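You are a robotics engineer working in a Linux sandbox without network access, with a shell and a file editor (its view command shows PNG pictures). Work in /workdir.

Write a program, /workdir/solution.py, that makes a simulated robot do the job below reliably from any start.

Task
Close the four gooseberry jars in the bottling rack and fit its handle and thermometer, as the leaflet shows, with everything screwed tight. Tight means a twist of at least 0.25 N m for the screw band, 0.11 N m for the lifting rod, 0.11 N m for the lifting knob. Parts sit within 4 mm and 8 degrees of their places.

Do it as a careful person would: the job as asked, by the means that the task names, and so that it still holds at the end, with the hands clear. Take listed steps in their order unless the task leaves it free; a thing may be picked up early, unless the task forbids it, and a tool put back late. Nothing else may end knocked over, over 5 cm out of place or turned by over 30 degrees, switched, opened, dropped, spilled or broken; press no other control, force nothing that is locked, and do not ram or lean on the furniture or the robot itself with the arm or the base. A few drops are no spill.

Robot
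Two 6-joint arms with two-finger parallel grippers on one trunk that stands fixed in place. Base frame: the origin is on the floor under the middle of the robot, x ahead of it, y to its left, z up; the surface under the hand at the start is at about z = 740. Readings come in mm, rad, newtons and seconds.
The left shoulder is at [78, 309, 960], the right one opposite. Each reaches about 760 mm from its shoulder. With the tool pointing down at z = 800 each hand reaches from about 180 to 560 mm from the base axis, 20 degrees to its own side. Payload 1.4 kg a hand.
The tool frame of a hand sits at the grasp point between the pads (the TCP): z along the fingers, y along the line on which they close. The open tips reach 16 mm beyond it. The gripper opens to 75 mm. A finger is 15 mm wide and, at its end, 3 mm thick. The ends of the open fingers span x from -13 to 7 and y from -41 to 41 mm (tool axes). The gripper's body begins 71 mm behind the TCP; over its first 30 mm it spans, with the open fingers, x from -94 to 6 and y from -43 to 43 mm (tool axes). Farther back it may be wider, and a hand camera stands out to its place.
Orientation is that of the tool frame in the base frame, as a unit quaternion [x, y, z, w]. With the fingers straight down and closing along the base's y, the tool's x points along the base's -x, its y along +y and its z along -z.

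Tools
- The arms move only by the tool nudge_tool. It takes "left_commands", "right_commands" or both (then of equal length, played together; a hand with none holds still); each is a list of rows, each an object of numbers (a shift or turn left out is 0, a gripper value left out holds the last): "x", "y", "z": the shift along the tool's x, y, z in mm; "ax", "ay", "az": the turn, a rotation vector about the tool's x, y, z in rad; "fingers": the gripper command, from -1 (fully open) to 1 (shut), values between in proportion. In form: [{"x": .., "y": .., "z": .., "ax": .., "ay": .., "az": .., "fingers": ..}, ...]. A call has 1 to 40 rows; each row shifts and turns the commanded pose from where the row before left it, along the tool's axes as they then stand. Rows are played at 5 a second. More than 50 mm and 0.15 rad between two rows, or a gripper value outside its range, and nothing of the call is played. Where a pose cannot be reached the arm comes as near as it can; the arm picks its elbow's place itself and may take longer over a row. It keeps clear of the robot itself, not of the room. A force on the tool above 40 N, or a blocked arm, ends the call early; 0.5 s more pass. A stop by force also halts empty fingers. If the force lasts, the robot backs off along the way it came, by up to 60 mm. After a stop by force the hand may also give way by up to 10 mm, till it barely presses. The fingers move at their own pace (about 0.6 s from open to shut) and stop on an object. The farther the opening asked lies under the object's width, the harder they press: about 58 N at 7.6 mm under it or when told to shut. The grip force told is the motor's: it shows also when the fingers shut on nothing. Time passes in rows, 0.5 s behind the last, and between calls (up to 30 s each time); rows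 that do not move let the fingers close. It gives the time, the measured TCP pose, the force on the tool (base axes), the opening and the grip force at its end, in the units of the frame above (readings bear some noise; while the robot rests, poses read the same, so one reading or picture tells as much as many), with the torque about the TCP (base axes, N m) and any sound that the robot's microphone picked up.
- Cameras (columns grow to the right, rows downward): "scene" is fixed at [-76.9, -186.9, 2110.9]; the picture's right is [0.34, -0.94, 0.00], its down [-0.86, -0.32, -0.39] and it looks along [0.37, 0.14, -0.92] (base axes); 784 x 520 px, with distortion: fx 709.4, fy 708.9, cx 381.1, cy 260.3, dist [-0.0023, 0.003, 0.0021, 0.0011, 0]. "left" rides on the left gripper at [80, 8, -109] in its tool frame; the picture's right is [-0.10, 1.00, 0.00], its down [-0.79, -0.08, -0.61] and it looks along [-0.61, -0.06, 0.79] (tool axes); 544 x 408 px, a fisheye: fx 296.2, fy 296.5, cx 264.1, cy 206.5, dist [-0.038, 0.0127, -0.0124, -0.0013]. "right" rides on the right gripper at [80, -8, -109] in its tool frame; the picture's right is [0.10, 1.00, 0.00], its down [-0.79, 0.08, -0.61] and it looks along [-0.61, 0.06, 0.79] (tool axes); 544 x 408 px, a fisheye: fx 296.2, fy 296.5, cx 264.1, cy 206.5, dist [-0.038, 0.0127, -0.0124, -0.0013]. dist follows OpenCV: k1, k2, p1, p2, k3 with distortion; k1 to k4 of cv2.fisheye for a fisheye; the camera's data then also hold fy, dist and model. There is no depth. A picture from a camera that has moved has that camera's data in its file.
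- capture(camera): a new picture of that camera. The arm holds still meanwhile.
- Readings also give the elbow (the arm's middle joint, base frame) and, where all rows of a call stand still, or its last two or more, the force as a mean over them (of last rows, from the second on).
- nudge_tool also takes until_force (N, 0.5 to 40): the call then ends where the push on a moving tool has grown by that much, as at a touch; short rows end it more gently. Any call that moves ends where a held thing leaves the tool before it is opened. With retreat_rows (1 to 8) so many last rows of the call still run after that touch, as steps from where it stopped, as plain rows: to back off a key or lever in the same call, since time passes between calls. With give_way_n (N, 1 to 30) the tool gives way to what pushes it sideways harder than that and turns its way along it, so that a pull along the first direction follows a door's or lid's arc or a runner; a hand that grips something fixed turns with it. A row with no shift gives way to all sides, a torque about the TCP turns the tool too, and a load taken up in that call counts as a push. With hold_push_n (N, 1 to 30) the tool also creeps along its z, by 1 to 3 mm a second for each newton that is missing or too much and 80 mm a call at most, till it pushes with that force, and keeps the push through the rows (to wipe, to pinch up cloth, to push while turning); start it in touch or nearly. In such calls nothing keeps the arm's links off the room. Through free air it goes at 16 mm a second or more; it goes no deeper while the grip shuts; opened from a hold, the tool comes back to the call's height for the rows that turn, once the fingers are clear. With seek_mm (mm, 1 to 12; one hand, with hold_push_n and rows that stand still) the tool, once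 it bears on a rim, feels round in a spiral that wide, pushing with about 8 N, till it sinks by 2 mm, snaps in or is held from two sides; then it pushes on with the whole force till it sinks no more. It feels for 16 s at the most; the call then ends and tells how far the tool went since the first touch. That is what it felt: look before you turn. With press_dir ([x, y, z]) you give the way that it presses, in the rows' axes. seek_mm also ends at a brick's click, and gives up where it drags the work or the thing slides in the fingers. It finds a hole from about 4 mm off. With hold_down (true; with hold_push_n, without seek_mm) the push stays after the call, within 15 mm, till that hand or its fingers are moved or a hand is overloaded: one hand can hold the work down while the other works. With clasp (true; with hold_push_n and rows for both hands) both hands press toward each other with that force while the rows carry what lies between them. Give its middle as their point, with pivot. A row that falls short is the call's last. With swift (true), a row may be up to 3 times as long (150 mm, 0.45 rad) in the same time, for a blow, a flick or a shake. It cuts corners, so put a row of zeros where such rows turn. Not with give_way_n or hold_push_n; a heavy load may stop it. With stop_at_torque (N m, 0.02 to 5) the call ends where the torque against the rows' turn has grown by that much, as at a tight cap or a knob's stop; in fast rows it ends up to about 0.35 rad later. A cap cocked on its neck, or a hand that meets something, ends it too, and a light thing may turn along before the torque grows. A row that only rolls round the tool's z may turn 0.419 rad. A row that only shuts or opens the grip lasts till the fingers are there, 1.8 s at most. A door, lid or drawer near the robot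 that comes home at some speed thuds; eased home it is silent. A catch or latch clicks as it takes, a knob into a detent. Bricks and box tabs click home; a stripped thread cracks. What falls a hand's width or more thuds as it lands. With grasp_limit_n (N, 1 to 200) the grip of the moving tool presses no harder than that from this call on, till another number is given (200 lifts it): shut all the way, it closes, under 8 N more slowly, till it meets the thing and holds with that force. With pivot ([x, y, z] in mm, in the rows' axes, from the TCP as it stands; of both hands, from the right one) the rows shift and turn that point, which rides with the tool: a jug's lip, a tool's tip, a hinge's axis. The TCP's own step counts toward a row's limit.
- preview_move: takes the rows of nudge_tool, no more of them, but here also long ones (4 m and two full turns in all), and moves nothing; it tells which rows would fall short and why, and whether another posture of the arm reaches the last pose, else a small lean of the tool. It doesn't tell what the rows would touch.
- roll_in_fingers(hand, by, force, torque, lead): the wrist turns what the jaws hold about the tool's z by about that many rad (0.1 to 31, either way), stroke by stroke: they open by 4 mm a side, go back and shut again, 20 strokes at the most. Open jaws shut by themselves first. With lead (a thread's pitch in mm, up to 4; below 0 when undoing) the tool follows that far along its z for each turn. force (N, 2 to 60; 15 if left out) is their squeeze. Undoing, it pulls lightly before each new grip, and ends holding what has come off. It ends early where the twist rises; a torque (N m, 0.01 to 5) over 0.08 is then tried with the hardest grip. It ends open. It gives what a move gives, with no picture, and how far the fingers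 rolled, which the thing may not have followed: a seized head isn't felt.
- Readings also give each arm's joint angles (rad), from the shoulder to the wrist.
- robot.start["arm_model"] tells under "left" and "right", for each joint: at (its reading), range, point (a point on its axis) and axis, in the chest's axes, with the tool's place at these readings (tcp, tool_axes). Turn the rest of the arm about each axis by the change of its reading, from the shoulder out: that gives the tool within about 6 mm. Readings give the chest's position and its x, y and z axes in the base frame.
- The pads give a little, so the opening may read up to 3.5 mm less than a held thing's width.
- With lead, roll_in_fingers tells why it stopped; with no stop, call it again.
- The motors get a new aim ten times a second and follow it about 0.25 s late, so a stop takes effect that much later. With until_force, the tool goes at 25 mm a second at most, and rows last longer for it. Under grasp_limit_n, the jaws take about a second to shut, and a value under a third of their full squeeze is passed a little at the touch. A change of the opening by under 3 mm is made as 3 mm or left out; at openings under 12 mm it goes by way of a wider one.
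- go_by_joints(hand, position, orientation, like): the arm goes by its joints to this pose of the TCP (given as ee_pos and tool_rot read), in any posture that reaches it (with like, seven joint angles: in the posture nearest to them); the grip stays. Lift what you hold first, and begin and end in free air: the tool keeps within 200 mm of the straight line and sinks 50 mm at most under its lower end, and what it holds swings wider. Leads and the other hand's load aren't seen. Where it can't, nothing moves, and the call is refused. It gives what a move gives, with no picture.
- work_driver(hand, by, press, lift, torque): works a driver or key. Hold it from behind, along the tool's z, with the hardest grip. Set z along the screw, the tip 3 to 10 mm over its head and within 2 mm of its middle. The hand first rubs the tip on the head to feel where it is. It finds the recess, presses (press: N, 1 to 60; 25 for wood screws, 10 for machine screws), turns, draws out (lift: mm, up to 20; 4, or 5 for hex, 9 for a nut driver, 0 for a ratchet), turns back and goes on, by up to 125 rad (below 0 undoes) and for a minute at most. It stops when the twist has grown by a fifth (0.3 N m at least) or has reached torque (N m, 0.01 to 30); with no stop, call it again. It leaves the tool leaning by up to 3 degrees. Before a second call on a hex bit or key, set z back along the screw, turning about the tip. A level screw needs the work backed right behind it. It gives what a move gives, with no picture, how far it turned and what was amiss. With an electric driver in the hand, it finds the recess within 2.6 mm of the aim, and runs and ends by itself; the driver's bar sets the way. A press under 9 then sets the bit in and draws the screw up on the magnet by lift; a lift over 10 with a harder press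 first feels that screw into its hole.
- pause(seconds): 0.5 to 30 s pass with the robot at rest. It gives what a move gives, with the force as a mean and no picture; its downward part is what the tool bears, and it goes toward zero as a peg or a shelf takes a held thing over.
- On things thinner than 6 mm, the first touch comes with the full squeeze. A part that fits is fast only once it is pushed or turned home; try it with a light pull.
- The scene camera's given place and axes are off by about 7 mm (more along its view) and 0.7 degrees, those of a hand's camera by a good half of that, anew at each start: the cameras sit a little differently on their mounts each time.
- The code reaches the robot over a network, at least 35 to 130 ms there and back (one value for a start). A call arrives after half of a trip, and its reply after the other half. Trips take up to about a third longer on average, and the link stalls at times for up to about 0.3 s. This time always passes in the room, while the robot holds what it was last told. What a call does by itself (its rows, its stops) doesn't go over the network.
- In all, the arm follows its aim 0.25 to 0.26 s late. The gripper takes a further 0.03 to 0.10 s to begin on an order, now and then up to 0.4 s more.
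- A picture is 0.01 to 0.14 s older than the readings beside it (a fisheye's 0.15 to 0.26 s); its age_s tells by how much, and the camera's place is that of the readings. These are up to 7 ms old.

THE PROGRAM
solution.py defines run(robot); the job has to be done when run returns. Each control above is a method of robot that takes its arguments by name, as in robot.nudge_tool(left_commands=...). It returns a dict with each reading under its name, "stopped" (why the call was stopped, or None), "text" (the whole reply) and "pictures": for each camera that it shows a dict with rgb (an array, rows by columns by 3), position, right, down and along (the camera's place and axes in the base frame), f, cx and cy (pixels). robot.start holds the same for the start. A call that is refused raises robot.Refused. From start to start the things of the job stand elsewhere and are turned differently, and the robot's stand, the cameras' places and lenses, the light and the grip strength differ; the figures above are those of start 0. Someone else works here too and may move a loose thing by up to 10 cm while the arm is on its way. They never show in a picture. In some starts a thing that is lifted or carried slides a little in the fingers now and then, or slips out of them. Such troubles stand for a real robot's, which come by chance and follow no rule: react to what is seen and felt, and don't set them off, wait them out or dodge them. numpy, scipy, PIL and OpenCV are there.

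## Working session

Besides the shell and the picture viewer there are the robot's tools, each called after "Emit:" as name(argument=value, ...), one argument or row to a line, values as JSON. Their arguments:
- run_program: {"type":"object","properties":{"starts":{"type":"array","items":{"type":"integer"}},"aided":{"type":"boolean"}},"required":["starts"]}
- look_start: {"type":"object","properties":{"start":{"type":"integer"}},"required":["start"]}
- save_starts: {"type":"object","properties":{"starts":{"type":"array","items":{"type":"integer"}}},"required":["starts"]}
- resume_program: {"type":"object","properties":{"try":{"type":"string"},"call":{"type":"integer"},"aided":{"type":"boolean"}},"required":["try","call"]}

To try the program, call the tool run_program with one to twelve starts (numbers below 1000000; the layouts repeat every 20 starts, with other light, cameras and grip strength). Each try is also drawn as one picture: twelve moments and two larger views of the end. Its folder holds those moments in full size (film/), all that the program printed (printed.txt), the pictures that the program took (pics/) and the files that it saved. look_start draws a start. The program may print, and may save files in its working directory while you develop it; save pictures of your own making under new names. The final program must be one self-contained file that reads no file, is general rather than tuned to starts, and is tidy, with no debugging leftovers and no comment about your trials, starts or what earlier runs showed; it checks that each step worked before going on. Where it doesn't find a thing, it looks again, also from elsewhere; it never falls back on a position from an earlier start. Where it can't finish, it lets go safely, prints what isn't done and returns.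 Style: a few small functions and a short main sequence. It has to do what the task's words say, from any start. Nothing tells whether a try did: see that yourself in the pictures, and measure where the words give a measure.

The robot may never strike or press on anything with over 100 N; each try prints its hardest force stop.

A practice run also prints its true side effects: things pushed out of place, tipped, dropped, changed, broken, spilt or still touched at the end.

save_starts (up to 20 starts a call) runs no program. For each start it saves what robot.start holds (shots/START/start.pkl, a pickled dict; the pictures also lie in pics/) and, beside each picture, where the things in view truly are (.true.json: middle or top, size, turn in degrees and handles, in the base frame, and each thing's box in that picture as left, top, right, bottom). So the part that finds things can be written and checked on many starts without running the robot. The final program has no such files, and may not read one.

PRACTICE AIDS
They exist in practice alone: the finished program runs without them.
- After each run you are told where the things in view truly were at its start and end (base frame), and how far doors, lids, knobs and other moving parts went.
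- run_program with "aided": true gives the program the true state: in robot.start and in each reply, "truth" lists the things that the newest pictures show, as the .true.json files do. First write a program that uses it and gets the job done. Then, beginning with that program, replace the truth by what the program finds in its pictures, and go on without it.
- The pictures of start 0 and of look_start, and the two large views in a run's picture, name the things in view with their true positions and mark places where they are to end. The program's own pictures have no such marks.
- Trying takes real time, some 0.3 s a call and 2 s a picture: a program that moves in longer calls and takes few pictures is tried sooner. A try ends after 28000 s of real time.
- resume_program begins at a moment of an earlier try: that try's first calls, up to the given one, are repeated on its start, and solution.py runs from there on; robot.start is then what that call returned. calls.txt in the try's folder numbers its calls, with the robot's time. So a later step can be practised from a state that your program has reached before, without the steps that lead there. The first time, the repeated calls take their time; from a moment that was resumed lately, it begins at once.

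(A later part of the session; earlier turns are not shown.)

View /tmp/m.png

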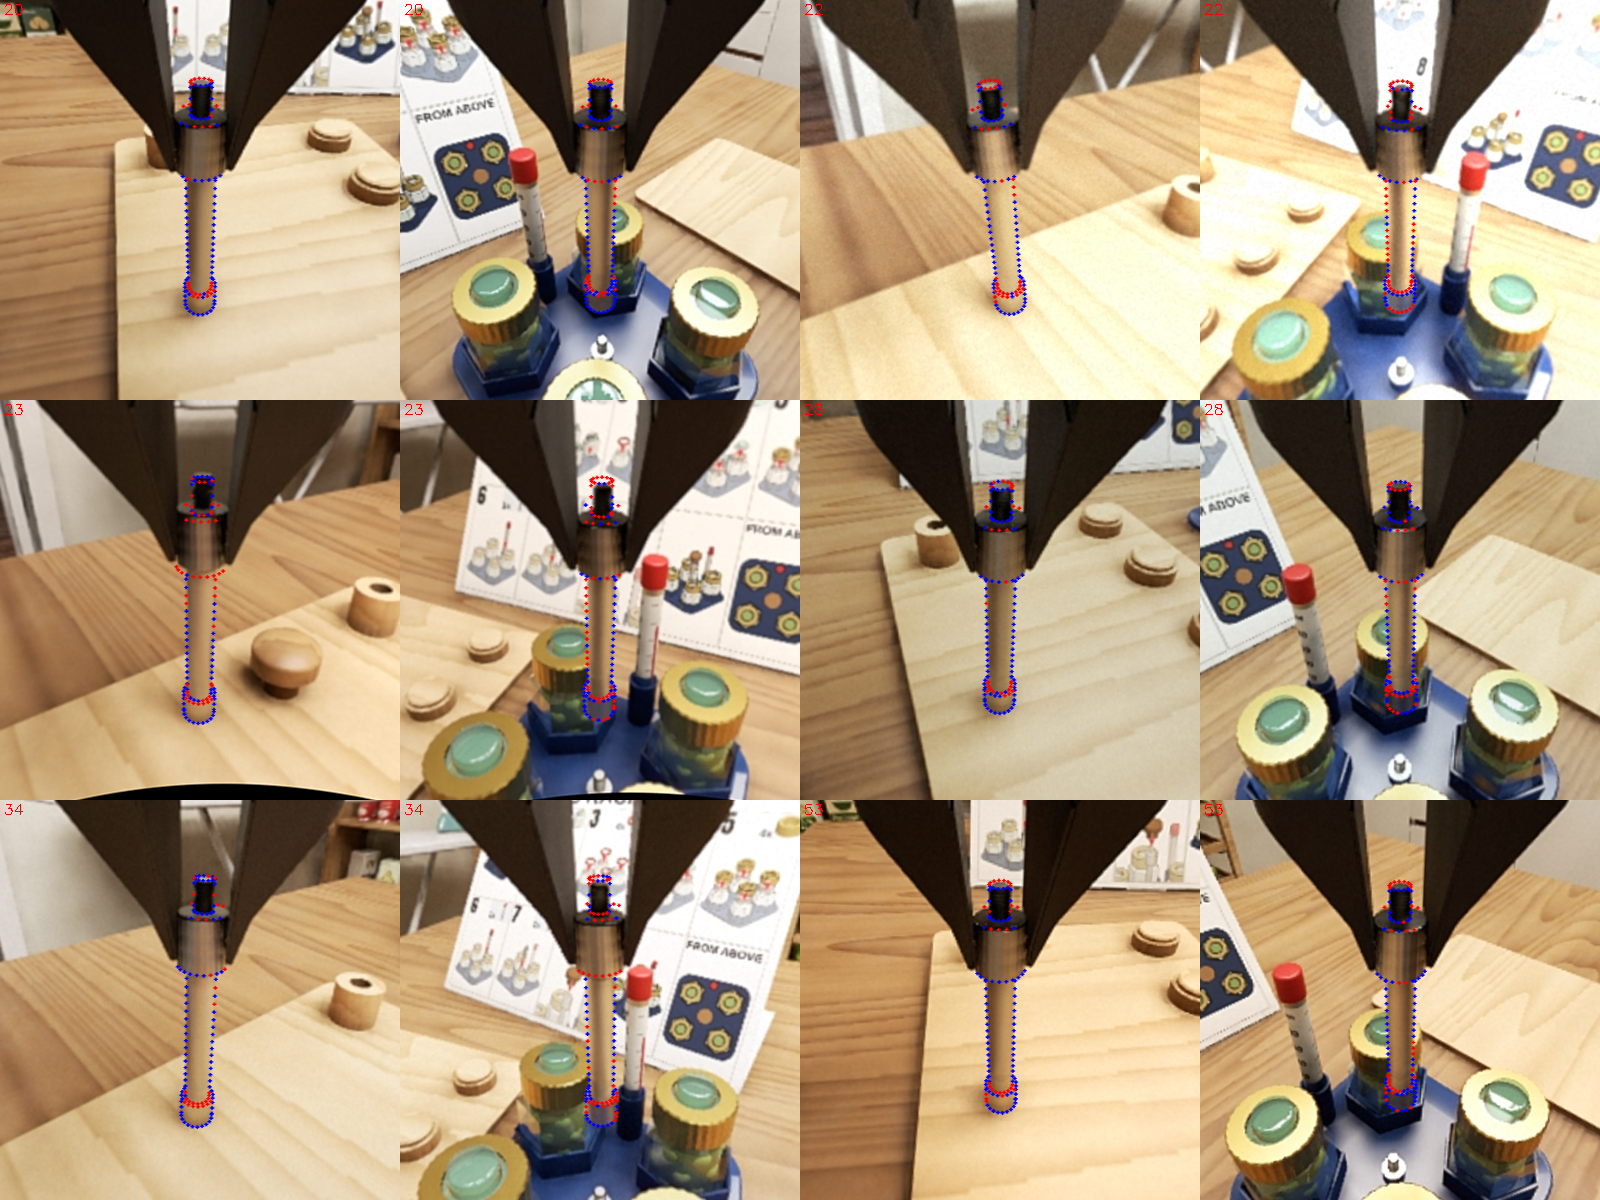

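```bash
cd /workdir; wc -l src/*; cat src/i_work.py src/j_job.py
```

```text
   95 src/a_geo.py
  259 src/b_arm.py
   69 src/c_hand.py
  171 src/c_view.py
  197 src/d_rack.py
   93 src/e_parts.py
  272 src/f_find.py
  175 src/g_plan.py
  219 src/h_look.py
  272 src/i_work.py
   85 src/j_job.py
 1907 total


# ---------------------------------------------------------------- handling the parts

class Fitting:
    """How a part goes on its base: the height of its foot when let go, how far it sinks in on the way there,
    how much farther it is screwed, by about what angle, and the twist at which the screwing ends."""

    def __init__(self, base, height, depth, thread=0, angle=0, twist=0):
        self.base, self.height, self.depth, self.thread, self.angle, self.twist = base, height, depth, thread, angle, twist


FITTINGS = {JAR: Fitting(POCKET, 8, 20), RING: Fitting(JAR, 70, 3), LID: Fitting(RING, -5, 8),
            BAND: Fitting(RING, -6, 12, 6, 555, 0.35), THERMOMETER: Fitting(TUBE, 8, 42),
            ROD: Fitting(STUD, 27, 6, 7.5, 2150, 0.2), KNOB: Fitting(ROD, 116.5, 4.5, 7.5, 2150, 0.2)}
TRIES = [(0, 0), (1.5, 0), (-1.5, 0), (3, 0), (-3, 0), (0, 1.5), (0, -1.5), (1.8, 1.8), (-1.8, -1.8), (1.8, -1.8), (-1.8, 1.8),
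         (4.5, 0), (-4.5, 0), (0, 3), (0, -3)]
ASIDE = (0, 4.5)


class Misfit(Trouble):
    """A part seems to be in its seat, but has to be put in anew."""


class Seat:
    """The place where a part belongs, the correction to it as the hand's camera saw it, and how far the part has been screwed."""

    def __init__(self, kind, base):
        self.kind, self.base, self.fitting = kind, base, FITTINGS[kind]
        self.shift, self.turned, self.misfit = np.zeros(3), 0, False

    @property
    def home(self):
        return self.base.pose @ frame((self.fitting.height - self.fitting.thread) * UP)

    @property
    def pose(self):
        return shifted(self.home, self.shift + self.fitting.thread * UP)

    def has(self, thing):
        miss = thing.place - Thing(self.kind, self.home).place
        near = np.hypot(*miss[:2]) < (5 if self.kind is RING else 9) and -5 < miss[2] < 4.5 + self.fitting.thread
        return near and lean(thing.pose) < 8 and not self.misfit


def hover(thing, hold):
    """How far over a grasp the fingertips are clear of the part."""
    return max(thing.top - carry(thing.pose, hold.height * UP)[2] + 15, 25)


def approach(arm, goal):
    """Bring the open fingers down round a part."""
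    arm.glide(over(goal, 19), step=12)
    arm.lower(over(goal, [12, 5.5, 0]))
    arm.settle(goal, 1.2, 3)


def reach_for(scene, arm, thing, hold, grasp, views):
    """Go over a part, make sure that it is still there, and lower the fingers round it."""
    scene.park(but=arm)
    travel(scene, arm, over(thing.pose @ grasp, hover(thing, hold)), width=hold.opening, rest=1)
    views = [view for view in views if view.chain is arm.chain] + [arm.look()]
    refine(views, thing, STANDING if lean(thing.pose) < 0.1 else [2] * 6)
    if refine(views[-1:], thing, [0.7, 0.7, 0.4, 0.01, 0.01, 0.01]) < 0.01:
        raise Trouble(f"the {thing.kind.name} is no longer under the hand")
    goal = thing.pose @ grasp
    approach(arm, over(goal, 3) if hold is WALL else goal)
    if hold is WALL:
        arm.glide(over(goal, -2), step=4)


def take(scene, leg, thing, views):
    arm, hold = leg.arm, leg.hold
    arm.tried.append(thing.pose @ leg.grasp)
    reach_for(scene, arm, thing, hold, leg.grasp, views)
    arm.grip(0, grasp_limit_n=hold.force)
    held = centred(inverse(arm.pose) @ thing.pose, hold)
    if hold in SCOOPS:
        arm.glide(shifted(arm.pose, 14 * UP), step=4, rest=2)
    if abs(arm.width - hold.width) > 2.5:
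        let_go(arm, hold)
        raise Trouble(f"the fingers did not get the {thing.kind.name}")
    arm.load, arm.hold, arm.held, arm.clamped, thing.doubts = thing, hold, held, arm.width, 0
    check_load(arm, 0)
    arm.glide(over(arm.pose, 40 if thing.kind is THERMOMETER else 14), step=8)
    arm.glide(reachable(arm, shifted(arm.pose, 12 * UP)), rest=1)
    arm.check_grip()
    arm.tried.pop()


def let_go(arm, hold):
    """Open the fingers and draw them up clear of the part."""
    arm.follow([arm.pose], width=hold.release, rest=2, grasp_limit_n=200)
    arm.load = None
    arm.glide(over(arm.pose, 12), step=8)
    arm.glide(reachable(arm, over(arm.pose, 35), min(arm.angles[2] + 0.05, BENT)), step=15, width=OPEN if hold is WALL else None, rest=1)


def carry_over(scene, arm, end, height, rise):
    """Bring the held part to that height over a pose; returns how it is to be turned there, and a view from there."""
    spins = frame(axes=np.array([spin(yaw) for yaw in arm.hold.yaws]))
    goals = end @ spins @ inverse(arm.held)
    things = scene.around(Thing(arm.load.kind, end), arm.load)
    costs = [strain(arm, goals, hand_shape(arm.hold.opening), things, height) for height in (rise, 0)]
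    costs = np.minimum(costs[0], costs[1] + TIGHT / 2)
    if costs.min() == np.inf:
        raise Trouble(f"the {arm.load.kind.name} cannot be put down as it is held")
    travel(scene, arm, shifted(goals[costs.argmin()], height * UP), rest=1)
    return spins[costs.argmin()], check_load(arm)


def press(arm, goal, height):
    """Lower the hand softly toward a height over a goal; returns the height that it has got to."""
    arm.glide(shifted(goal, height * UP), step=4, rest=1)
    return arm.pose[2, 3] - goal[2, 3]


def push_home(arm, goal, depth, by_touch):
    """Lower a part into its seat; where it stops on the rim, lift it and try a little to the side.

    A seat too shallow to tell by the height alone is told by a first touch beside it."""
    rim = None if by_touch else depth
    for count, offset in enumerate([ASIDE] * by_touch + TRIES + [ASIDE] * by_touch):
        aim = shifted(goal, spin(heading(goal)) @ [*offset, 0])
        arm.glide(shifted(aim, (depth + (11 if count else 17)) * UP), step=12, rest=1)
        arm.lower(shifted(aim, np.outer(depth + np.array([4] if count else [10, 4]), UP)))
        height = press(arm, aim, max(depth - 8, -3))
        if -3 < depth - 8 and height < depth - 4:
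            height = press(arm, aim, -3)
        if not by_touch and 2 < height < depth - 4:
            height = press(arm, aim, -7)
        arm.check_grip()
        rim = max(height, rim or 0) if by_touch else rim
        if height < rim - max(depth / 2, 2.3) and (arm.load.kind is not BAND or height < 2.6 + 0.3 * count):
            return
        arm.glide(shifted(arm.pose, (aim[2, 3] + depth + 5 - arm.pose[2, 3]) * UP), step=8)
    raise Trouble(f"the {arm.load.kind.name} does not go in")


def put_in(scene, arm, seat):
    thing, depth = arm.load, seat.fitting.depth
    height = max(depth + 32, max(other.top for other in scene.fixed if other.kind in (POCKET, JAR, LID)) + 12 - seat.pose[2, 3])
    turned, view = carry_over(scene, arm, seat.pose, height, depth + 8)
    if rack_moved(scene, view):
        find_rack(scene, arm)
        turned, view = carry_over(scene, arm, seat.pose, height, depth + 8)
    aim_at(scene, view, seat)
    goal = seat.pose @ turned @ inverse(arm.held)
    if thing.kind is RING:
        goal = shifted(goal, -0.7 * goal[:3, 1])  # the side away from the fingers has to drop past the lip by itself
        arm.glide(shifted(goal, 20 * UP), step=12, rest=1)
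        arm.lower(shifted(goal, np.outer([13, 7], UP)))
        press(arm, goal, 0)
    else:
        push_home(arm, goal, depth, thing.kind in (ROD, KNOB))
    thing.pose, seat.turned, seat.misfit = seat.pose, 0, False
    let_go(arm, arm.hold)


def put_down(scene, arm, end):
    """Lower the held part till it rests on the table or on a board, and let go."""
    thing = arm.load
    goal = end @ carry_over(scene, arm, end, 30, 25)[0] @ inverse(arm.held)
    arm.lower(shifted(goal, np.outer([18, 7], UP)))
    for height in (-5, -10, -15):
        if press(arm, goal, height) > height + 3:
            break
    thing.pose = arm.pose @ arm.held
    let_go(arm, arm.hold)


def widest_stroke(scene, thing, hold, pose):
    """An arm and its tool poses for a long, easy, clockwise turn about a part."""
    best = (np.inf,)
    for arm in scene.arms:
        costs = worst = strains(scene, arm, hold, pose, thing, 12)
        for count in range(2, 26):
            worst = np.maximum(worst, np.roll(costs, count - 1, 1))
            pitch, first = np.unravel_index(worst.argmin(), worst.shape)
            if worst.min() + 40 / count < best[0]:
                best = worst.min() + 40 / count, arm, pose @ hold.grasps[pitch, first - np.arange(count)]
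    if best[0] == np.inf:
        raise Trouble(f"no hand can turn the {thing.kind.name}")
    return best[1:]


def reach_round(scene, thing, hold, pose):
    """Lower the open fingers of either hand round a seated part that is to end at a pose; returns the arm and its stroke."""
    arm, poses = widest_stroke(scene, thing, hold, pose)
    scene.park(but=arm)
    travel(scene, arm, over(poses[0], hover(thing, hold) + (thing.pose - pose)[2, 3]), width=hold.opening, rest=1)
    check_seated(arm, thing)
    approach(arm, poses[0])
    return arm, poses


def centre_ring(scene, thing):
    """Close the fingers lightly round the jar's neck from two sides: that pushes the ring over the lip."""
    arm, poses = reach_round(scene, thing, NECK, thing.pose)
    arm.grip(0, grasp_limit_n=NECK.force)
    arm.follow([arm.pose], width=NECK.opening, rest=1)
    arm.follow(poses[1:13], rest=1)
    arm.settle(poses[:13][-1], 1.5, 2)
    arm.grip(0)
    width = arm.width
    let_go(arm, NECK)
    if abs(width - NECK.width) > 2.5:
        raise Misfit("the ring does not go over the lip")
    check_seated(arm, thing, 0.36)


def stroke(arm, poses, hold, twist):
    """Grip, turn till the twist has grown by that much, and go back open; returns the angle turned and whether it has."""
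    arm.settle(poses[0], 1.5, 2)
    arm.grip(0, grasp_limit_n=200)
    if abs(arm.width - hold.width) > 3.5:
        let_go(arm, hold)
        raise Trouble("the part to be screwed is not between the fingers")
    stopped = not arm.follow(shifted(poses[1:], (arm.pose[2, 3] - poses[0, 2, 3] - 2) * UP), stop_at_torque=twist)
    reached = np.argmin([np.linalg.norm(gap(arm.pose, pose)[3:]) for pose in poses])
    arm.follow([arm.pose], width=hold.opening - 4, rest=1)
    arm.follow(poses[reached::-1])
    return reached * hold.yaws[1], stopped


def tighten(scene, thing, seat):
    """Screw a part down till strokes in a row end at its twist: two, or where that comes early, more and a look at it."""
    hold, fitting = HOLDS[thing.kind][0], seat.fitting
    end = shifted(seat.home, seat.shift)
    arm, poses = reach_round(scene, thing, hold, end)
    stops, early = 0, True
    while stops < (4 if early else 2) and (stops or seat.turned < fitting.angle + 900):
        angle, stopped = stroke(arm, poses, hold, fitting.twist)
        seat.turned += angle + 5 * (angle > 25)
        stops, early = stops + 1 if stopped and angle < 25 else int(stopped), seat.turned < 0.8 * fitting.angle
    thing.pose = end
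    let_go(arm, hold)
    if not stops:
        raise Misfit(f"the {thing.kind.name} does not get tight")
    if early:
        check_seated(arm, thing)


def next_leg(scene, thing, seat):
    """The leg to a part's seat; where there is none, or where a ring is still on its puck, one to a place on the table."""
    onward = fitter(scene, thing, seat)
    leg, holds = onward(thing.pose), HOLDS[thing.kind]
    if thing.kind is RING and thing.pose[2, 3] > BOARD + 6 and not in_rack(scene.rack, thing.place):
        leg.cost, holds = np.inf, SCOOPS if lean(thing.pose) < 12 else holds
    elif thing.kind is RING:
        holds = [WALL]
    return leg if leg.cost < TIGHT else cheapest([leg] + relay_legs(scene, thing, holds, onward))


def bring(scene, thing, seat):
    """Take a part one step nearer to its seat; True once it is in."""
    leg = next_leg(scene, thing, seat)
    views = inspect(scene, leg.arm if leg.cost < np.inf else scene.nearer_arm(thing.place), thing)
    if seat.has(thing):
        thing.pose = seat.pose
        return True
    leg = next_leg(scene, thing, seat)
    if leg.cost == np.inf:
        raise Trouble(f"no hand can take the {thing.kind.name}")
    take(scene, leg, thing, views)
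    if not in_rack(scene.rack, leg.end[:3, 3]):
        put_down(scene, leg.arm, leg.end)
        return False
    put_in(scene, leg.arm, seat)
    if thing.kind in (JAR, LID, THERMOMETER):
        check_seated(leg.arm, thing)
    return True


# ---------------------------------------------------------------- the job

def search_again(scene):
    """Look over the whole table for the parts that are unaccounted for."""
    views = [view for arm in scene.arms for view in survey(scene, arm)]
    scene.loose = [thing for thing in scene.loose if likeness(nearest_views(views, thing.place, 4), thing.kind, thing.pose) > 0.03]
    take_stock(scene, views)


def easiest(scene, seat):
    """The loose part that is best brought to a seat; one that lies on its side comes first, while there is room."""
    if sum(thing.kind is seat.kind for thing in scene.things) < seat.kind.count:
        search_again(scene)
    things = [thing for thing in scene.loose if thing.kind is seat.kind]
    if not things:
        scene.ruled_out.clear()
        raise Trouble(f"no {seat.kind.name} is to be seen")
    return min(things, key=lambda thing: next_leg(scene, thing, seat).cost - TIGHT * (lean(thing.pose) > 45))


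def free_hands(scene):
    """Put down what a hand still holds; what has slipped out lies somewhere under the hand."""
    for arm in [arm for arm in scene.arms if arm.load]:
        arm.wait(1.5)
        arm.clamped, kind = arm.width, arm.load.kind
        if arm.width > 2.5:
            ends = [end for end, _ in rest_poses(kind, free_spots(scene, arm.load)[:6])]
            shape, spins = arm.shape(), frame(axes=np.array([spin(yaw) for yaw in arm.hold.yaws]))
            put_down(scene, arm, min(ends, key=lambda end: strain(arm, end @ spins @ inverse(arm.held), shape, [], 25).min()))
        else:
            pose = arm.pose @ arm.held
            arm.load.pose, arm.load = resting(kind, pose[:3, :3], carry(pose, kind.middle * UP), BOARD), None


def install(scene, seat):
    """Fetch a part, fit it and screw it tight; what goes wrong is tried again."""
    thing, troubled = None, False
    for _ in range(20):
        try:
            if troubled:
                free_hands(scene)
                if thing and in_rack(scene.rack, thing.place):
                    find_rack(scene, scene.nearer_arm(thing.place))
            thing, troubled = thing or easiest(scene, seat), False
            if bring(scene, thing, seat):
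                if seat.fitting.twist:
                    tighten(scene, thing, seat)
                elif thing.kind is RING:
                    centre_ring(scene, thing)
                scene.loose.remove(thing)
                scene.fixed.append(Thing(thing.kind, seat.home))
                return
        except Trouble as trouble:
            print(f"Trying again: {trouble}.")
            troubled, seat.misfit = True, seat.misfit or isinstance(trouble, Misfit)
            if isinstance(trouble, Missing):
                scene.loose.remove(thing)
                scene.ruled_out.append(thing)
                thing = None
    raise Trouble(f"a {seat.kind.name} could not be fitted")


def clear_away(scene):
    """Leave the hands empty and out of the way."""
    try:
        free_hands(scene)
        scene.park()
    except Trouble as trouble:
        print(f"The hands are not clear: {trouble}.")


def run(robot):
    scene = Scene(robot)
    try:
        get_bearings(scene)
        for kind in KINDS:
            for base in [thing for thing in scene.fixed if thing.kind is FITTINGS[kind].base]:
                install(scene, Seat(kind, base))
        print("All done.")
    except (Trouble, robot.Refused) as trouble:
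        lacking = {kind.name: kind.count - sum(thing.kind is kind for thing in scene.fixed) for kind in KINDS}
        print(f"Not finished: {trouble}. Still to be fitted:", ", ".join(f"{n} x {name}" for name, n in lacking.items() if n))
    clear_away(scene)
```

```bash
cd /workdir; cat src/g_plan.py src/h_look.py
```

```text
# ---------------------------------------------------------------- grasps and free ways

PAD = (1, 0, 11)
TIGHT = 30


class Hold:
    """A way to grip a part: the point of its axis at a height comes to lie at a point of the tool (pad).

    The fingers open to release when they let go; with a roll (degrees) one of them is lower than the other."""

    def __init__(self, height, width, force, opening, pitches=range(-20, 61, 5), pad=PAD, yaws=np.arange(0, 360, 7.5),
                 release=None, roll=0):
        self.height, self.width, self.force, self.opening, self.pad = height, width, force, opening, np.array(pad, float)
        self.yaws, self.release = np.array(yaws), release or opening
        axes = np.array([[pointing(yaw, pitch) for yaw in self.yaws] for pitch in pitches]) @ turn([np.radians(roll), 0, 0])
        self.grasps = frame(height * UP - axes @ self.pad, axes)


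# A ring is pinched by its wall. Its puck fills its hole, so there one fingertip goes under the overhang and lifts it.
WALL = Hold(0.5, 5.4, 10, 22, pad=(1.5, -19.3, 15), release=11)
SCOOPS = [Hold(0, 5.2, 10, 22, (-10, -5, 0, 5, 10), (1, -side * 11.3, 24), release=16, roll=side * 35) for side in (-1, 1)]
NECK = Hold(-8, 43.3, 10, 64)
HOLDS = {  # the first one serves to fit the part
    JAR: [Hold(33, 51.7, 30, 72, yaws=range(0, 360, 60)), Hold(60, 43.2, 200, 57, range(-70, 71, 10)),
          Hold(24, 51.7, 200, 68, range(-130, 131, 10), yaws=range(0, 360, 60)),
          Hold(18, 59.5, 200, 72, range(-130, 131, 10), yaws=range(30, 360, 60))],
    RING: [WALL, *SCOOPS],
    LID: [Hold(18.5, 23.5, 20, 37)],
    BAND: [Hold(15, 51, 25, 70)],
    THERMOMETER: [Hold(131, 16.5, 30, 34), Hold(85, 12.6, 30, 30, range(-90, 91, 10))],
    ROD: [Hold(96, 19.5, 30, 38), Hold(60, 11.6, 30, 30, range(-90, 91, 10))],
    KNOB: [Hold(21, 36.7, 25, 56), Hold(7, 20.7, 30, 38, range(100, 261, 5))]}


def off_body(points):
    """How far points are from the trunk and from the shoulders' columns."""
    x, y, z = np.moveaxis(points, -1, 0)
    return np.minimum(np.maximum(x - 170, z - 844), np.hypot(np.hypot(x - 60, np.abs(y) - 300), np.maximum(z - 912, 0)) - 95)


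def clearance(poses, shape, things):
    """How far a shape (points in the tool's frame) keeps from things, boards and robot in each pose, up to 40 mm."""
    points = hand_points(poses, shape)
    gaps = np.minimum(points[..., 2] - np.where(shape[:, 2] > -5, TABLE - 6, BOARD), np.minimum(off_body(points), 40))
    for thing in things:
        hull = carry(thing.pose, thing.kind.hull)
        near = ((points > hull.min(0) - 40) & (points < hull.max(0) + 40)).all(-1)
        gaps[near] = np.minimum(gaps[near], thing.covers(points[near]))
    return (gaps - 3 * (shape[:, 2] < -30)).min(-1)


def strain(arm, poses, shape, things, rise=0, spare=12):
    """How awkward tool poses are: near the joints' ends, near things, or leaning; over TIGHT they may touch, at inf they will not do."""
    angles, room = arm.chain.readings_for(poses)
    room = np.minimum(room, arm.chain.readings_for(shifted(poses, rise * UP))[1] + 0.02) if rise else room
    room = np.minimum(room, np.minimum((poses[..., 0, 3] - 205) / 100, 1.3 - arm.outward * angles[..., 0]))
    clear = np.full(room.shape, -9.0)
    clear[room > 0.03] = clearance(poses[room > 0.03], shape, things)
    cost = (6 * np.maximum(0.4 - room, 0) + 3 * np.maximum(1 - clear / spare, 0) ** 2 + 2 * np.arccos(-poses[..., 2, 2].clip(-1, 1)) ** 2
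            + 0.3 * angles[..., 5] ** 2 + 0.5 * (angles[..., 4] - np.pi / 2) ** 2)
    return np.where(clear > spare / 6 - 6, cost + TIGHT * (clear < spare / 6) * (1 + spare / 30 - clear / 5), np.inf)


def reachable(arm, pose, elbow=0):
    """The pose, drawn in toward the shoulder as far as it has to be, or till the elbow is bent that much."""
    poses = shifted(pose, np.arange(0, 240, 3)[:, None] * unit((arm.chain.points[0] - pose[:3, 3]) * [1, 1, 0]))
    angles, room = arm.chain.readings_for(poses)
    return poses[np.argmax((room > 0.03) & (angles[:, 2] > elbow))]


def over(pose, height):
    """A tool pose drawn back upward, in the plane between its fingers, by one height or by many."""
    return shifted(pose, np.multiply.outer(height, unit(UP - pose[2, 1] * pose[:3, 1])))


def ascent(arm, posture, level):
    """Postures that lead from one up to a level, or as far as the arm gets."""
    start = arm.chain.true_tool(posture)
    poses = [reachable(arm, pose, min(posture[2] - 0.05, BENT)) for pose in line(start, over(start, level - start[2, 3]), 22)
             if pose[2, 3] > start[2, 3] + 5]
    angles, room = arm.chain.readings_for(np.array([start, *poses]))
    return np.vstack([posture, angles[1:][np.minimum.accumulate(room[1:] > 0)]])


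def ways(arm, goal):
    """Lists of postures that lead to a goal: the direct one, then ever higher ones."""
    end = arm.postures([goal])[0]
    yield arm.swing_path(arm.angles, end)
    for level in np.arange(min(arm.pose[2, 3], goal[2, 3]) + 25, TABLE + 330, 25):
        rise, fall = ascent(arm, arm.angles, level), ascent(arm, end, level)[::-1]
        yield np.vstack([rise[1:], arm.swing_path(rise[-1], fall[0]), fall[1:]])


def travel(scene, arm, goal, width=None, **options):
    """Take the hand and what it holds to a pose, by the lowest way that keeps clear."""
    shape = np.vstack([hand_shape(arm.width), arm.shape(width or OPEN)])
    things = [thing for thing in scene.things if thing is not arm.load]
    best = None
    for path in ways(arm, reachable(arm, goal)):
        steps = np.vstack([arm.angles, path])
        poses = arm.chain.true_tool(np.vstack([steps, (steps[1:] + steps[:-1]) / 2]))
        clear = clearance(poses, shape, things)
        needs = [clear[end] - 2 + 0.1 * np.linalg.norm(poses[:, :3, 3] - poses[end, :3, 3], axis=1) for end in (0, len(path))]
        lack = (np.minimum(np.minimum(*needs), 22) - clear).max()
        best = min(best or (np.inf,), (lack, path), key=lambda way: way[0])
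        if lack < 0:
            break
    arm.sag = arm.sag.clip(-0.03, 0.03)
    if not arm.follow_angles(best[1], width=width, **options):
        raise Trouble(f"the {arm.side} hand was stopped on its way")


class Leg:
    """An arm's best way to take a part from one pose to another in a hold."""

    def __init__(self, arm, hold, end, takes, puts):
        self.arm, self.hold, self.end = arm, hold, end
        costs = takes.min(1) + puts.min(1)
        self.cost, self.grasp = costs.min(), hold.grasps[costs.argmin(), takes[costs.argmin()].argmin()]


def cheapest(legs):
    return min(legs, key=lambda leg: leg.cost)


def strains(scene, arm, hold, pose, thing, rise):
    """The strain of each of a hold's grasps, with the part at a pose.

    Those that have failed there count more, and so do those on the low side of a ring that is askew."""
    poses = pose @ hold.grasps
    costs = strain(arm, poses, hand_shape(hold.opening), scene.around(Thing(thing.kind, pose), thing), rise)
    if hold is WALL and lean(pose) > 3:
        costs = costs + 3 * (1 - poses[..., 2, 1] / np.sin(np.radians(lean(pose))))
    for failed in arm.tried:
        costs = costs + 2 * np.exp(-((poses - failed)[..., :3, :] ** 2 * [4, 4, 4, 0.002]).sum((-1, -2)))
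    return costs


def fitter(scene, thing, seat):
    """A function that gives the best leg from any pose of a part to its seat."""
    hold, rise = HOLDS[thing.kind][0], seat.fitting.depth + 6
    puts = {arm: strains(scene, arm, hold, seat.pose, thing, rise) for arm in scene.arms}
    return lambda pose: cheapest(Leg(arm, hold, seat.pose, strains(scene, arm, hold, pose, thing, 0.7 * rise), puts[arm]) for arm in puts)


def free_spots(scene, thing):
    """Some plain places with room for a part, well apart from each other, those nearest to it first."""
    room = np.min([other.covers(scene.spots + 10 * UP) for other in scene.things if other is not thing], 0)
    spots = []
    for spot in sorted(scene.spots[room > min(60, np.median(room))], key=lambda spot: np.linalg.norm(spot - thing.place)):
        if all(np.linalg.norm(spot - other) > 70 for other in spots):
            spots.append(spot)
    return spots


def rest_poses(kind, spots):
    """Pairs of poses for a part at some spots, were they on a board: as it is let go, and as it settles."""
    return [[resting(kind, axes, spot + axes @ UP * (kind.middle - kind.bulk[-1, 2] / 2), BOARD) for axes in pair]
            for spot in spots for leans in kind.rests.items() for pair in zip(*(attitudes(lean, 8) for lean in leans))]


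def relay_legs(scene, thing, holds, onward):
    """First legs to places on the table; those cost less from which the part can be taken on to its seat."""
    takes = {(arm, hold): strains(scene, arm, hold, thing.pose, thing, 15) for arm in scene.arms for hold in holds}
    legs = []
    for end, settled in rest_poses(thing.kind, free_spots(scene, thing)[:10]):
        firsts = [Leg(arm, hold, end, costs, strains(scene, arm, hold, end, thing, 25)) for (arm, hold), costs in takes.items()
                  if costs.min() < np.inf]
        if firsts and cheapest(firsts).cost < np.inf:
            legs.append(cheapest(firsts))
            legs[-1].cost += min(onward(settled).cost, 2 * TIGHT) + np.linalg.norm(end[:3, 3] - thing.place) / 300
    return legs


# ---------------------------------------------------------------- keeping track of things

class Missing(Trouble):
    """A part is not where it was thought to be."""


class Scene:
    """The arms, the rack, the loose parts, the things that stay where they are, and plain spots on the table."""

    def __init__(self, robot):
        self.arms = [Arm(robot, side) for side in ("left", "right")]
        self.rack, self.loose, self.fixed, self.ruled_out, self.spots = None, [], [], [], None

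    @property
    def things(self):
        return self.loose + self.fixed

    def under(self, thing):
        """The fixed things on a part's axis."""
        return [other for other in self.fixed if np.hypot(*(other.place - thing.place)[:2]) < 9]

    def around(self, thing, *spared):
        return [other for other in self.things if other not in (*self.under(thing), thing, *spared)]

    def nearer_arm(self, place):
        return min(self.arms, key=lambda arm: np.linalg.norm(place - arm.chain.points[0]))

    def note_stand(self, thing):
        """Keep track of the puck or the holder that a part is on."""
        stand, level = STANDS.get(thing.kind, (None, 0))
        if lean(thing.pose) < 3 and abs(thing.pose[2, 3] - level) < 3:
            others = [other for other in self.fixed if other.kind is not stand or np.hypot(*(other.place - thing.place)[:2]) > 35]
            self.fixed = others + [Thing(stand, thing.pose)]

    def outline(self, eye):
        jars = [thing.place for thing in self.fixed if thing.kind is JAR]
        return rack_outline(eye, [np.argmin(np.linalg.norm(carry(self.rack, POCKETS) - jar, axis=1)) for jar in jars])

    def park(self, but=None):
        for arm in self.arms:
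            pose = frame([230, arm.outward * 480, TABLE + 230], pointing(arm.outward * 20))
            if arm is not but and np.linalg.norm(gap(arm.pose, pose)) > 40:
                travel(self, arm, pose)


def survey(scene, arm):
    """Views of the arm's half of the table, from above all that stands on it."""
    side, views = arm.outward, []
    scene.park(but=arm)
    for reach, pitch, angle in [(375, 5, a) for a in (40, 13, -13, -40)] + [(260, -10, a) for a in (-48, -15, 20, 55)]:
        place = arm.chain.points[0] + spin(side * angle) @ [reach, 0, 0]
        poses = frame([*place[:2], TABLE + 235], np.array([pointing(0.8 * side * angle, pitch + more) for more in range(0, 21, 4)]))
        travel(scene, arm, poses[np.argmax(arm.chain.readings_for(poses)[1] > 0.03)], width=OPEN, rest=1)
        views.append(arm.look())
    return views


def take_stock(scene, views):
    """Add the parts that are unaccounted for to the scene."""
    wanted = {kind: kind.count - sum(thing.kind is kind for thing in scene.things) for kind in KINDS}
    for thing in find_things(views, scene.rack, wanted, scene.things, scene.ruled_out):
        scene.loose.append(thing)
        scene.note_stand(thing)
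    scene.spots = plain_spots(views)


def get_bearings(scene):
    """Calibrate both arms on the rack and find all the parts."""
    views, sightings = [], {}
    for arm in scene.arms:
        seen = survey(scene, arm)
        scene.rack = learn_arm(arm, seen, sightings)
        views += seen
    for view in views:
        view.place()
    scene.fixed = [Thing(kind, scene.rack @ frame(place))
                   for kind, place in [(POCKET, pocket) for pocket in POCKETS] + [(TUBE, SLEEVE), (STUD, 0 * UP)]]
    take_stock(scene, views)


def stations(scene, arm, place, distances=(185, 220, 270)):
    """Two poses from which the camera has a free view of a place, from near by and from different sides."""
    axes = np.array([pointing(bearing(arm, place) + yaw, pitch) for yaw in range(-60, 61, 15) for pitch in range(-10, 51, 10)])
    poses = np.concatenate([aimed(arm, place, axes, distance) for distance in distances])
    sights = (poses @ arm.chain.mount)[:, :3, 3] - place
    things = [thing for thing in scene.things if thing is not arm.load]
    costs = strain(arm, poses, arm.shape(), things, spare=40) + np.linalg.norm(sights, axis=1) / 40
    if costs.min() == np.inf:
        raise Trouble(f"the {arm.side} camera cannot be brought to look at {np.round(place)}")
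    for thing in things:
        if np.hypot(*(thing.place - place)[:2]) > 20:
            costs += np.maximum(22 - thing.covers(place + sights[:, None] * np.linspace(0.2, 1, 12)[:, None]).min(1), 0) / 5
    apart = np.linalg.norm(unit(sights)[:, None] - unit(sights), axis=2)
    pair = np.unravel_index(np.argmin(costs[:, None] + costs + 12 * np.maximum(0.55 - apart, 0)), apart.shape)
    return sorted(poses[list(pair)], key=lambda pose: np.linalg.norm(gap(arm.pose, pose) * [1, 1, 1, 150, 150, 150]))


def look_closely(scene, arm, place, *distances):
    views = []
    scene.park(but=arm)
    for pose in stations(scene, arm, place, *distances):
        travel(scene, arm, pose, width=None if arm.load else OPEN, rest=1)
        views.append(check_load(arm) if arm.load else arm.look())
    return views


def find_rack(scene, arm):
    """Look for the rack; where it has been moved, move all that is in it along."""
    found = []
    for view in look_closely(scene, arm, scene.rack[:3, 3], (300, 350, 400)):
        for guess in (scene.rack, frame(rack_guess(view)[1][:3, 3], scene.rack[:3, :3])):
            fit = spot_rack(view, guess, 30, range(-30, 31, 6), outline=scene.outline)
            place = view.ground(view.pixels(fit.pose[:3, 3]), TABLE)
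            if fit.share > 0.55 and fit.count > 30:
                found.append((fit.count * unit(view.eye - place)[2], frame(place, spin(heading(fit.pose)))))
    if not found:
        raise Trouble("the rack is not to be seen")
    if all(np.linalg.norm(gap(scene.rack, pose) * [1, 1, 1, 90, 90, 90]) > 3.5 for _, pose in found):
        move = best_of(found)[1] @ inverse(scene.rack)
        for thing in scene.things:
            if in_rack(scene.rack, thing.place) and thing is not arm.load:
                thing.pose = move @ thing.pose
        scene.rack = move @ scene.rack


def turn_to_flats(views, pose):
    """A jar's pose, turned about its axis to where its six sides show."""
    poses = [pose @ frame(axes=spin(yaw)) for yaw in range(-30, 30, 3)]
    return poses[np.argmax([np.max(slide(views, FLATS, pose)) for pose in poses])]


def refine(views, thing, spread):
    """Fit a part's pose to views; returns how well the last of them shows it."""
    thing.pose = fit_pose(views, thing.pose, thing.kind.outline, spread, (5, 4, 3, 2, 2), thing.kind.middle * UP).pose
    return likeness(views[-1:], thing.kind, thing.pose)


def inspect(scene, arm, thing):
    """Look at a loose part from near by and measure its pose; returns the views."""
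    views = look_closely(scene, arm, thing.place)
    poses = [thing.pose] + starts(thing.kind, thing.place, thing.pose[2, 3] if in_rack(scene.rack, thing.place) else TABLE + 8)
    score, pose = best_match(views, thing.kind, poses)
    if score < (0.235 if thing.kind is JAR or in_rack(scene.rack, thing.place) else 0.19):
        raise Missing(f"the {thing.kind.name} is not where it was")
    thing.pose = turn_to_flats(views, pose) if thing.kind is JAR and lean(pose) < 45 else pose
    scene.note_stand(thing)
    return views


def centred(held, hold):
    """A part's pose in the tool's frame after the fingers have closed on it."""
    grasp = inverse(min(hold.grasps.reshape(-1, 4, 4), key=lambda grasp: -np.trace(held[:3, :3] @ grasp[:3, :3])))
    tilt = np.arctan2(np.cross(grasp[:3, 2], held[:3, 2])[1], grasp[:3, 2] @ held[:3, 2])
    point = carry(held, hold.height * UP) * [1, 0, 1] + hold.pad * [0, 1, 0]
    return frame(point, turn([0, tilt, 0]) @ grasp[:3, :3]) @ frame(-hold.height * UP)


def seen_in_hand(arm, view, sinking):
    """The held part's pose in the tool's frame: it may have sunk in the fingers, and a ring swings about its wall."""
    own, kind = copy.copy(view), arm.load.kind
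    own.pose = arm.chain.true_mount()
    if arm.hold is WALL:
        fits = [fit_pose([own], shifted(arm.held, [x, 0, 0]), kind.outline, [2, 0.7, 1.2, 4, 4, 0.4]) for x in range(-6, 7, 2)]
        return max(fits, key=lambda fit: fit.count).pose
    depths = np.arange(sinking + 1)
    shifts = -np.outer(depths, arm.pose[2, :3] * [1, 0, 1])
    start = shifted(arm.held, shifts[np.argmax(slide([own], kind, arm.held, shifts) - 0.004 * depths)])
    return fit_pose([own], start, kind.outline, [0.6, 0.3, 0.6, 0.4, 0.8, 0.4], (4, 3, 2, 2), arm.hold.height * UP).pose


def check_load(arm, sinking=12):
    """Feel whether the part is still in the fingers and see how far it has slid; returns the view, with the part masked."""
    thing, view = arm.load, arm.look()
    arm.check_grip()
    if thing.kind is not JAR:
        arm.held = seen_in_hand(arm, view, sinking)
    thing.pose = arm.pose @ arm.held
    hide(view, carry(thing.pose, thing.kind.hull), 2)
    return view


def rack_moved(scene, view):
    """Whether a view shows that the rack is not where it is thought to be."""
    fit = fit_pose([view], scene.rack, scene.outline, [2, 2, 0.7, 0.1, 0.1, 0.5], (5, 4, 3, 2, 2))
    return fit.share < 0.45 and fit.count > 25 * fit.share


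def refit(views, thing, spread, reach=7):
    """The best fit of an upright part that may be some millimetres to a side."""
    guesses = thing.pose, best_shift(views, thing.kind, thing.pose, table_grid(1, 0, (0, 0), (reach, reach)).reshape(-1, 3))[1]
    fits = [fit_pose(views, pose, thing.kind.outline, spread, (5, 4, 3, 2, 2), thing.kind.middle * UP) for pose in guesses]
    return max(fits, key=lambda fit: fit.count)


def aim_at(scene, view, seat):
    """Correct a seat's pose by a view: the thing that the part goes on shows its direction best, and the rack its distance."""
    base, pivot = seat.base, carry(inverse(scene.rack), seat.home[:3, 3])
    fit = fit_pose([view], scene.rack, scene.outline, [3, 3, 2, 0.3, 0.3, 0.3], (6, 5, 4, 3, 2, 2), pivot)
    seat.shift = (carry(fit.pose, pivot) - seat.home[:3, 3]) * (fit.share > 0.4)
    if base.kind in KINDS:
        doubt = 1 if base.kind is JAR else 2  # glass shows only faintly
        fit = refit([view], Thing(base.kind, shifted(base.pose, seat.shift)), [doubt] * 3 + [0.1] * 3, 7 * (doubt - 1))
        step, sight = (fit.pose - base.pose)[:3, 3] - seat.shift, unit(view.eye - seat.home[:3, 3])
        seat.shift += (step - sight * (step @ sight)) * (fit.share > 0.25)


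def check_seated(arm, thing, least=0.24):
    """Look whether a part is where it was put; once more if it seems not, as the hand may still have been swaying.

    Less is asked of a part that was doubted before and then proved to be there."""
    for _ in range(2):
        views = [arm.look()]
        if plainness(views, thing.kind, refit(views, thing, [1.5, 1.5, 0.7, 1, 1, 1]).pose) > least * 0.85 ** thing.doubts:
            return
        arm.wait(1.5)
    thing.doubts += 1
    raise Trouble(f"the {thing.kind.name} does not seem to sit right")
```

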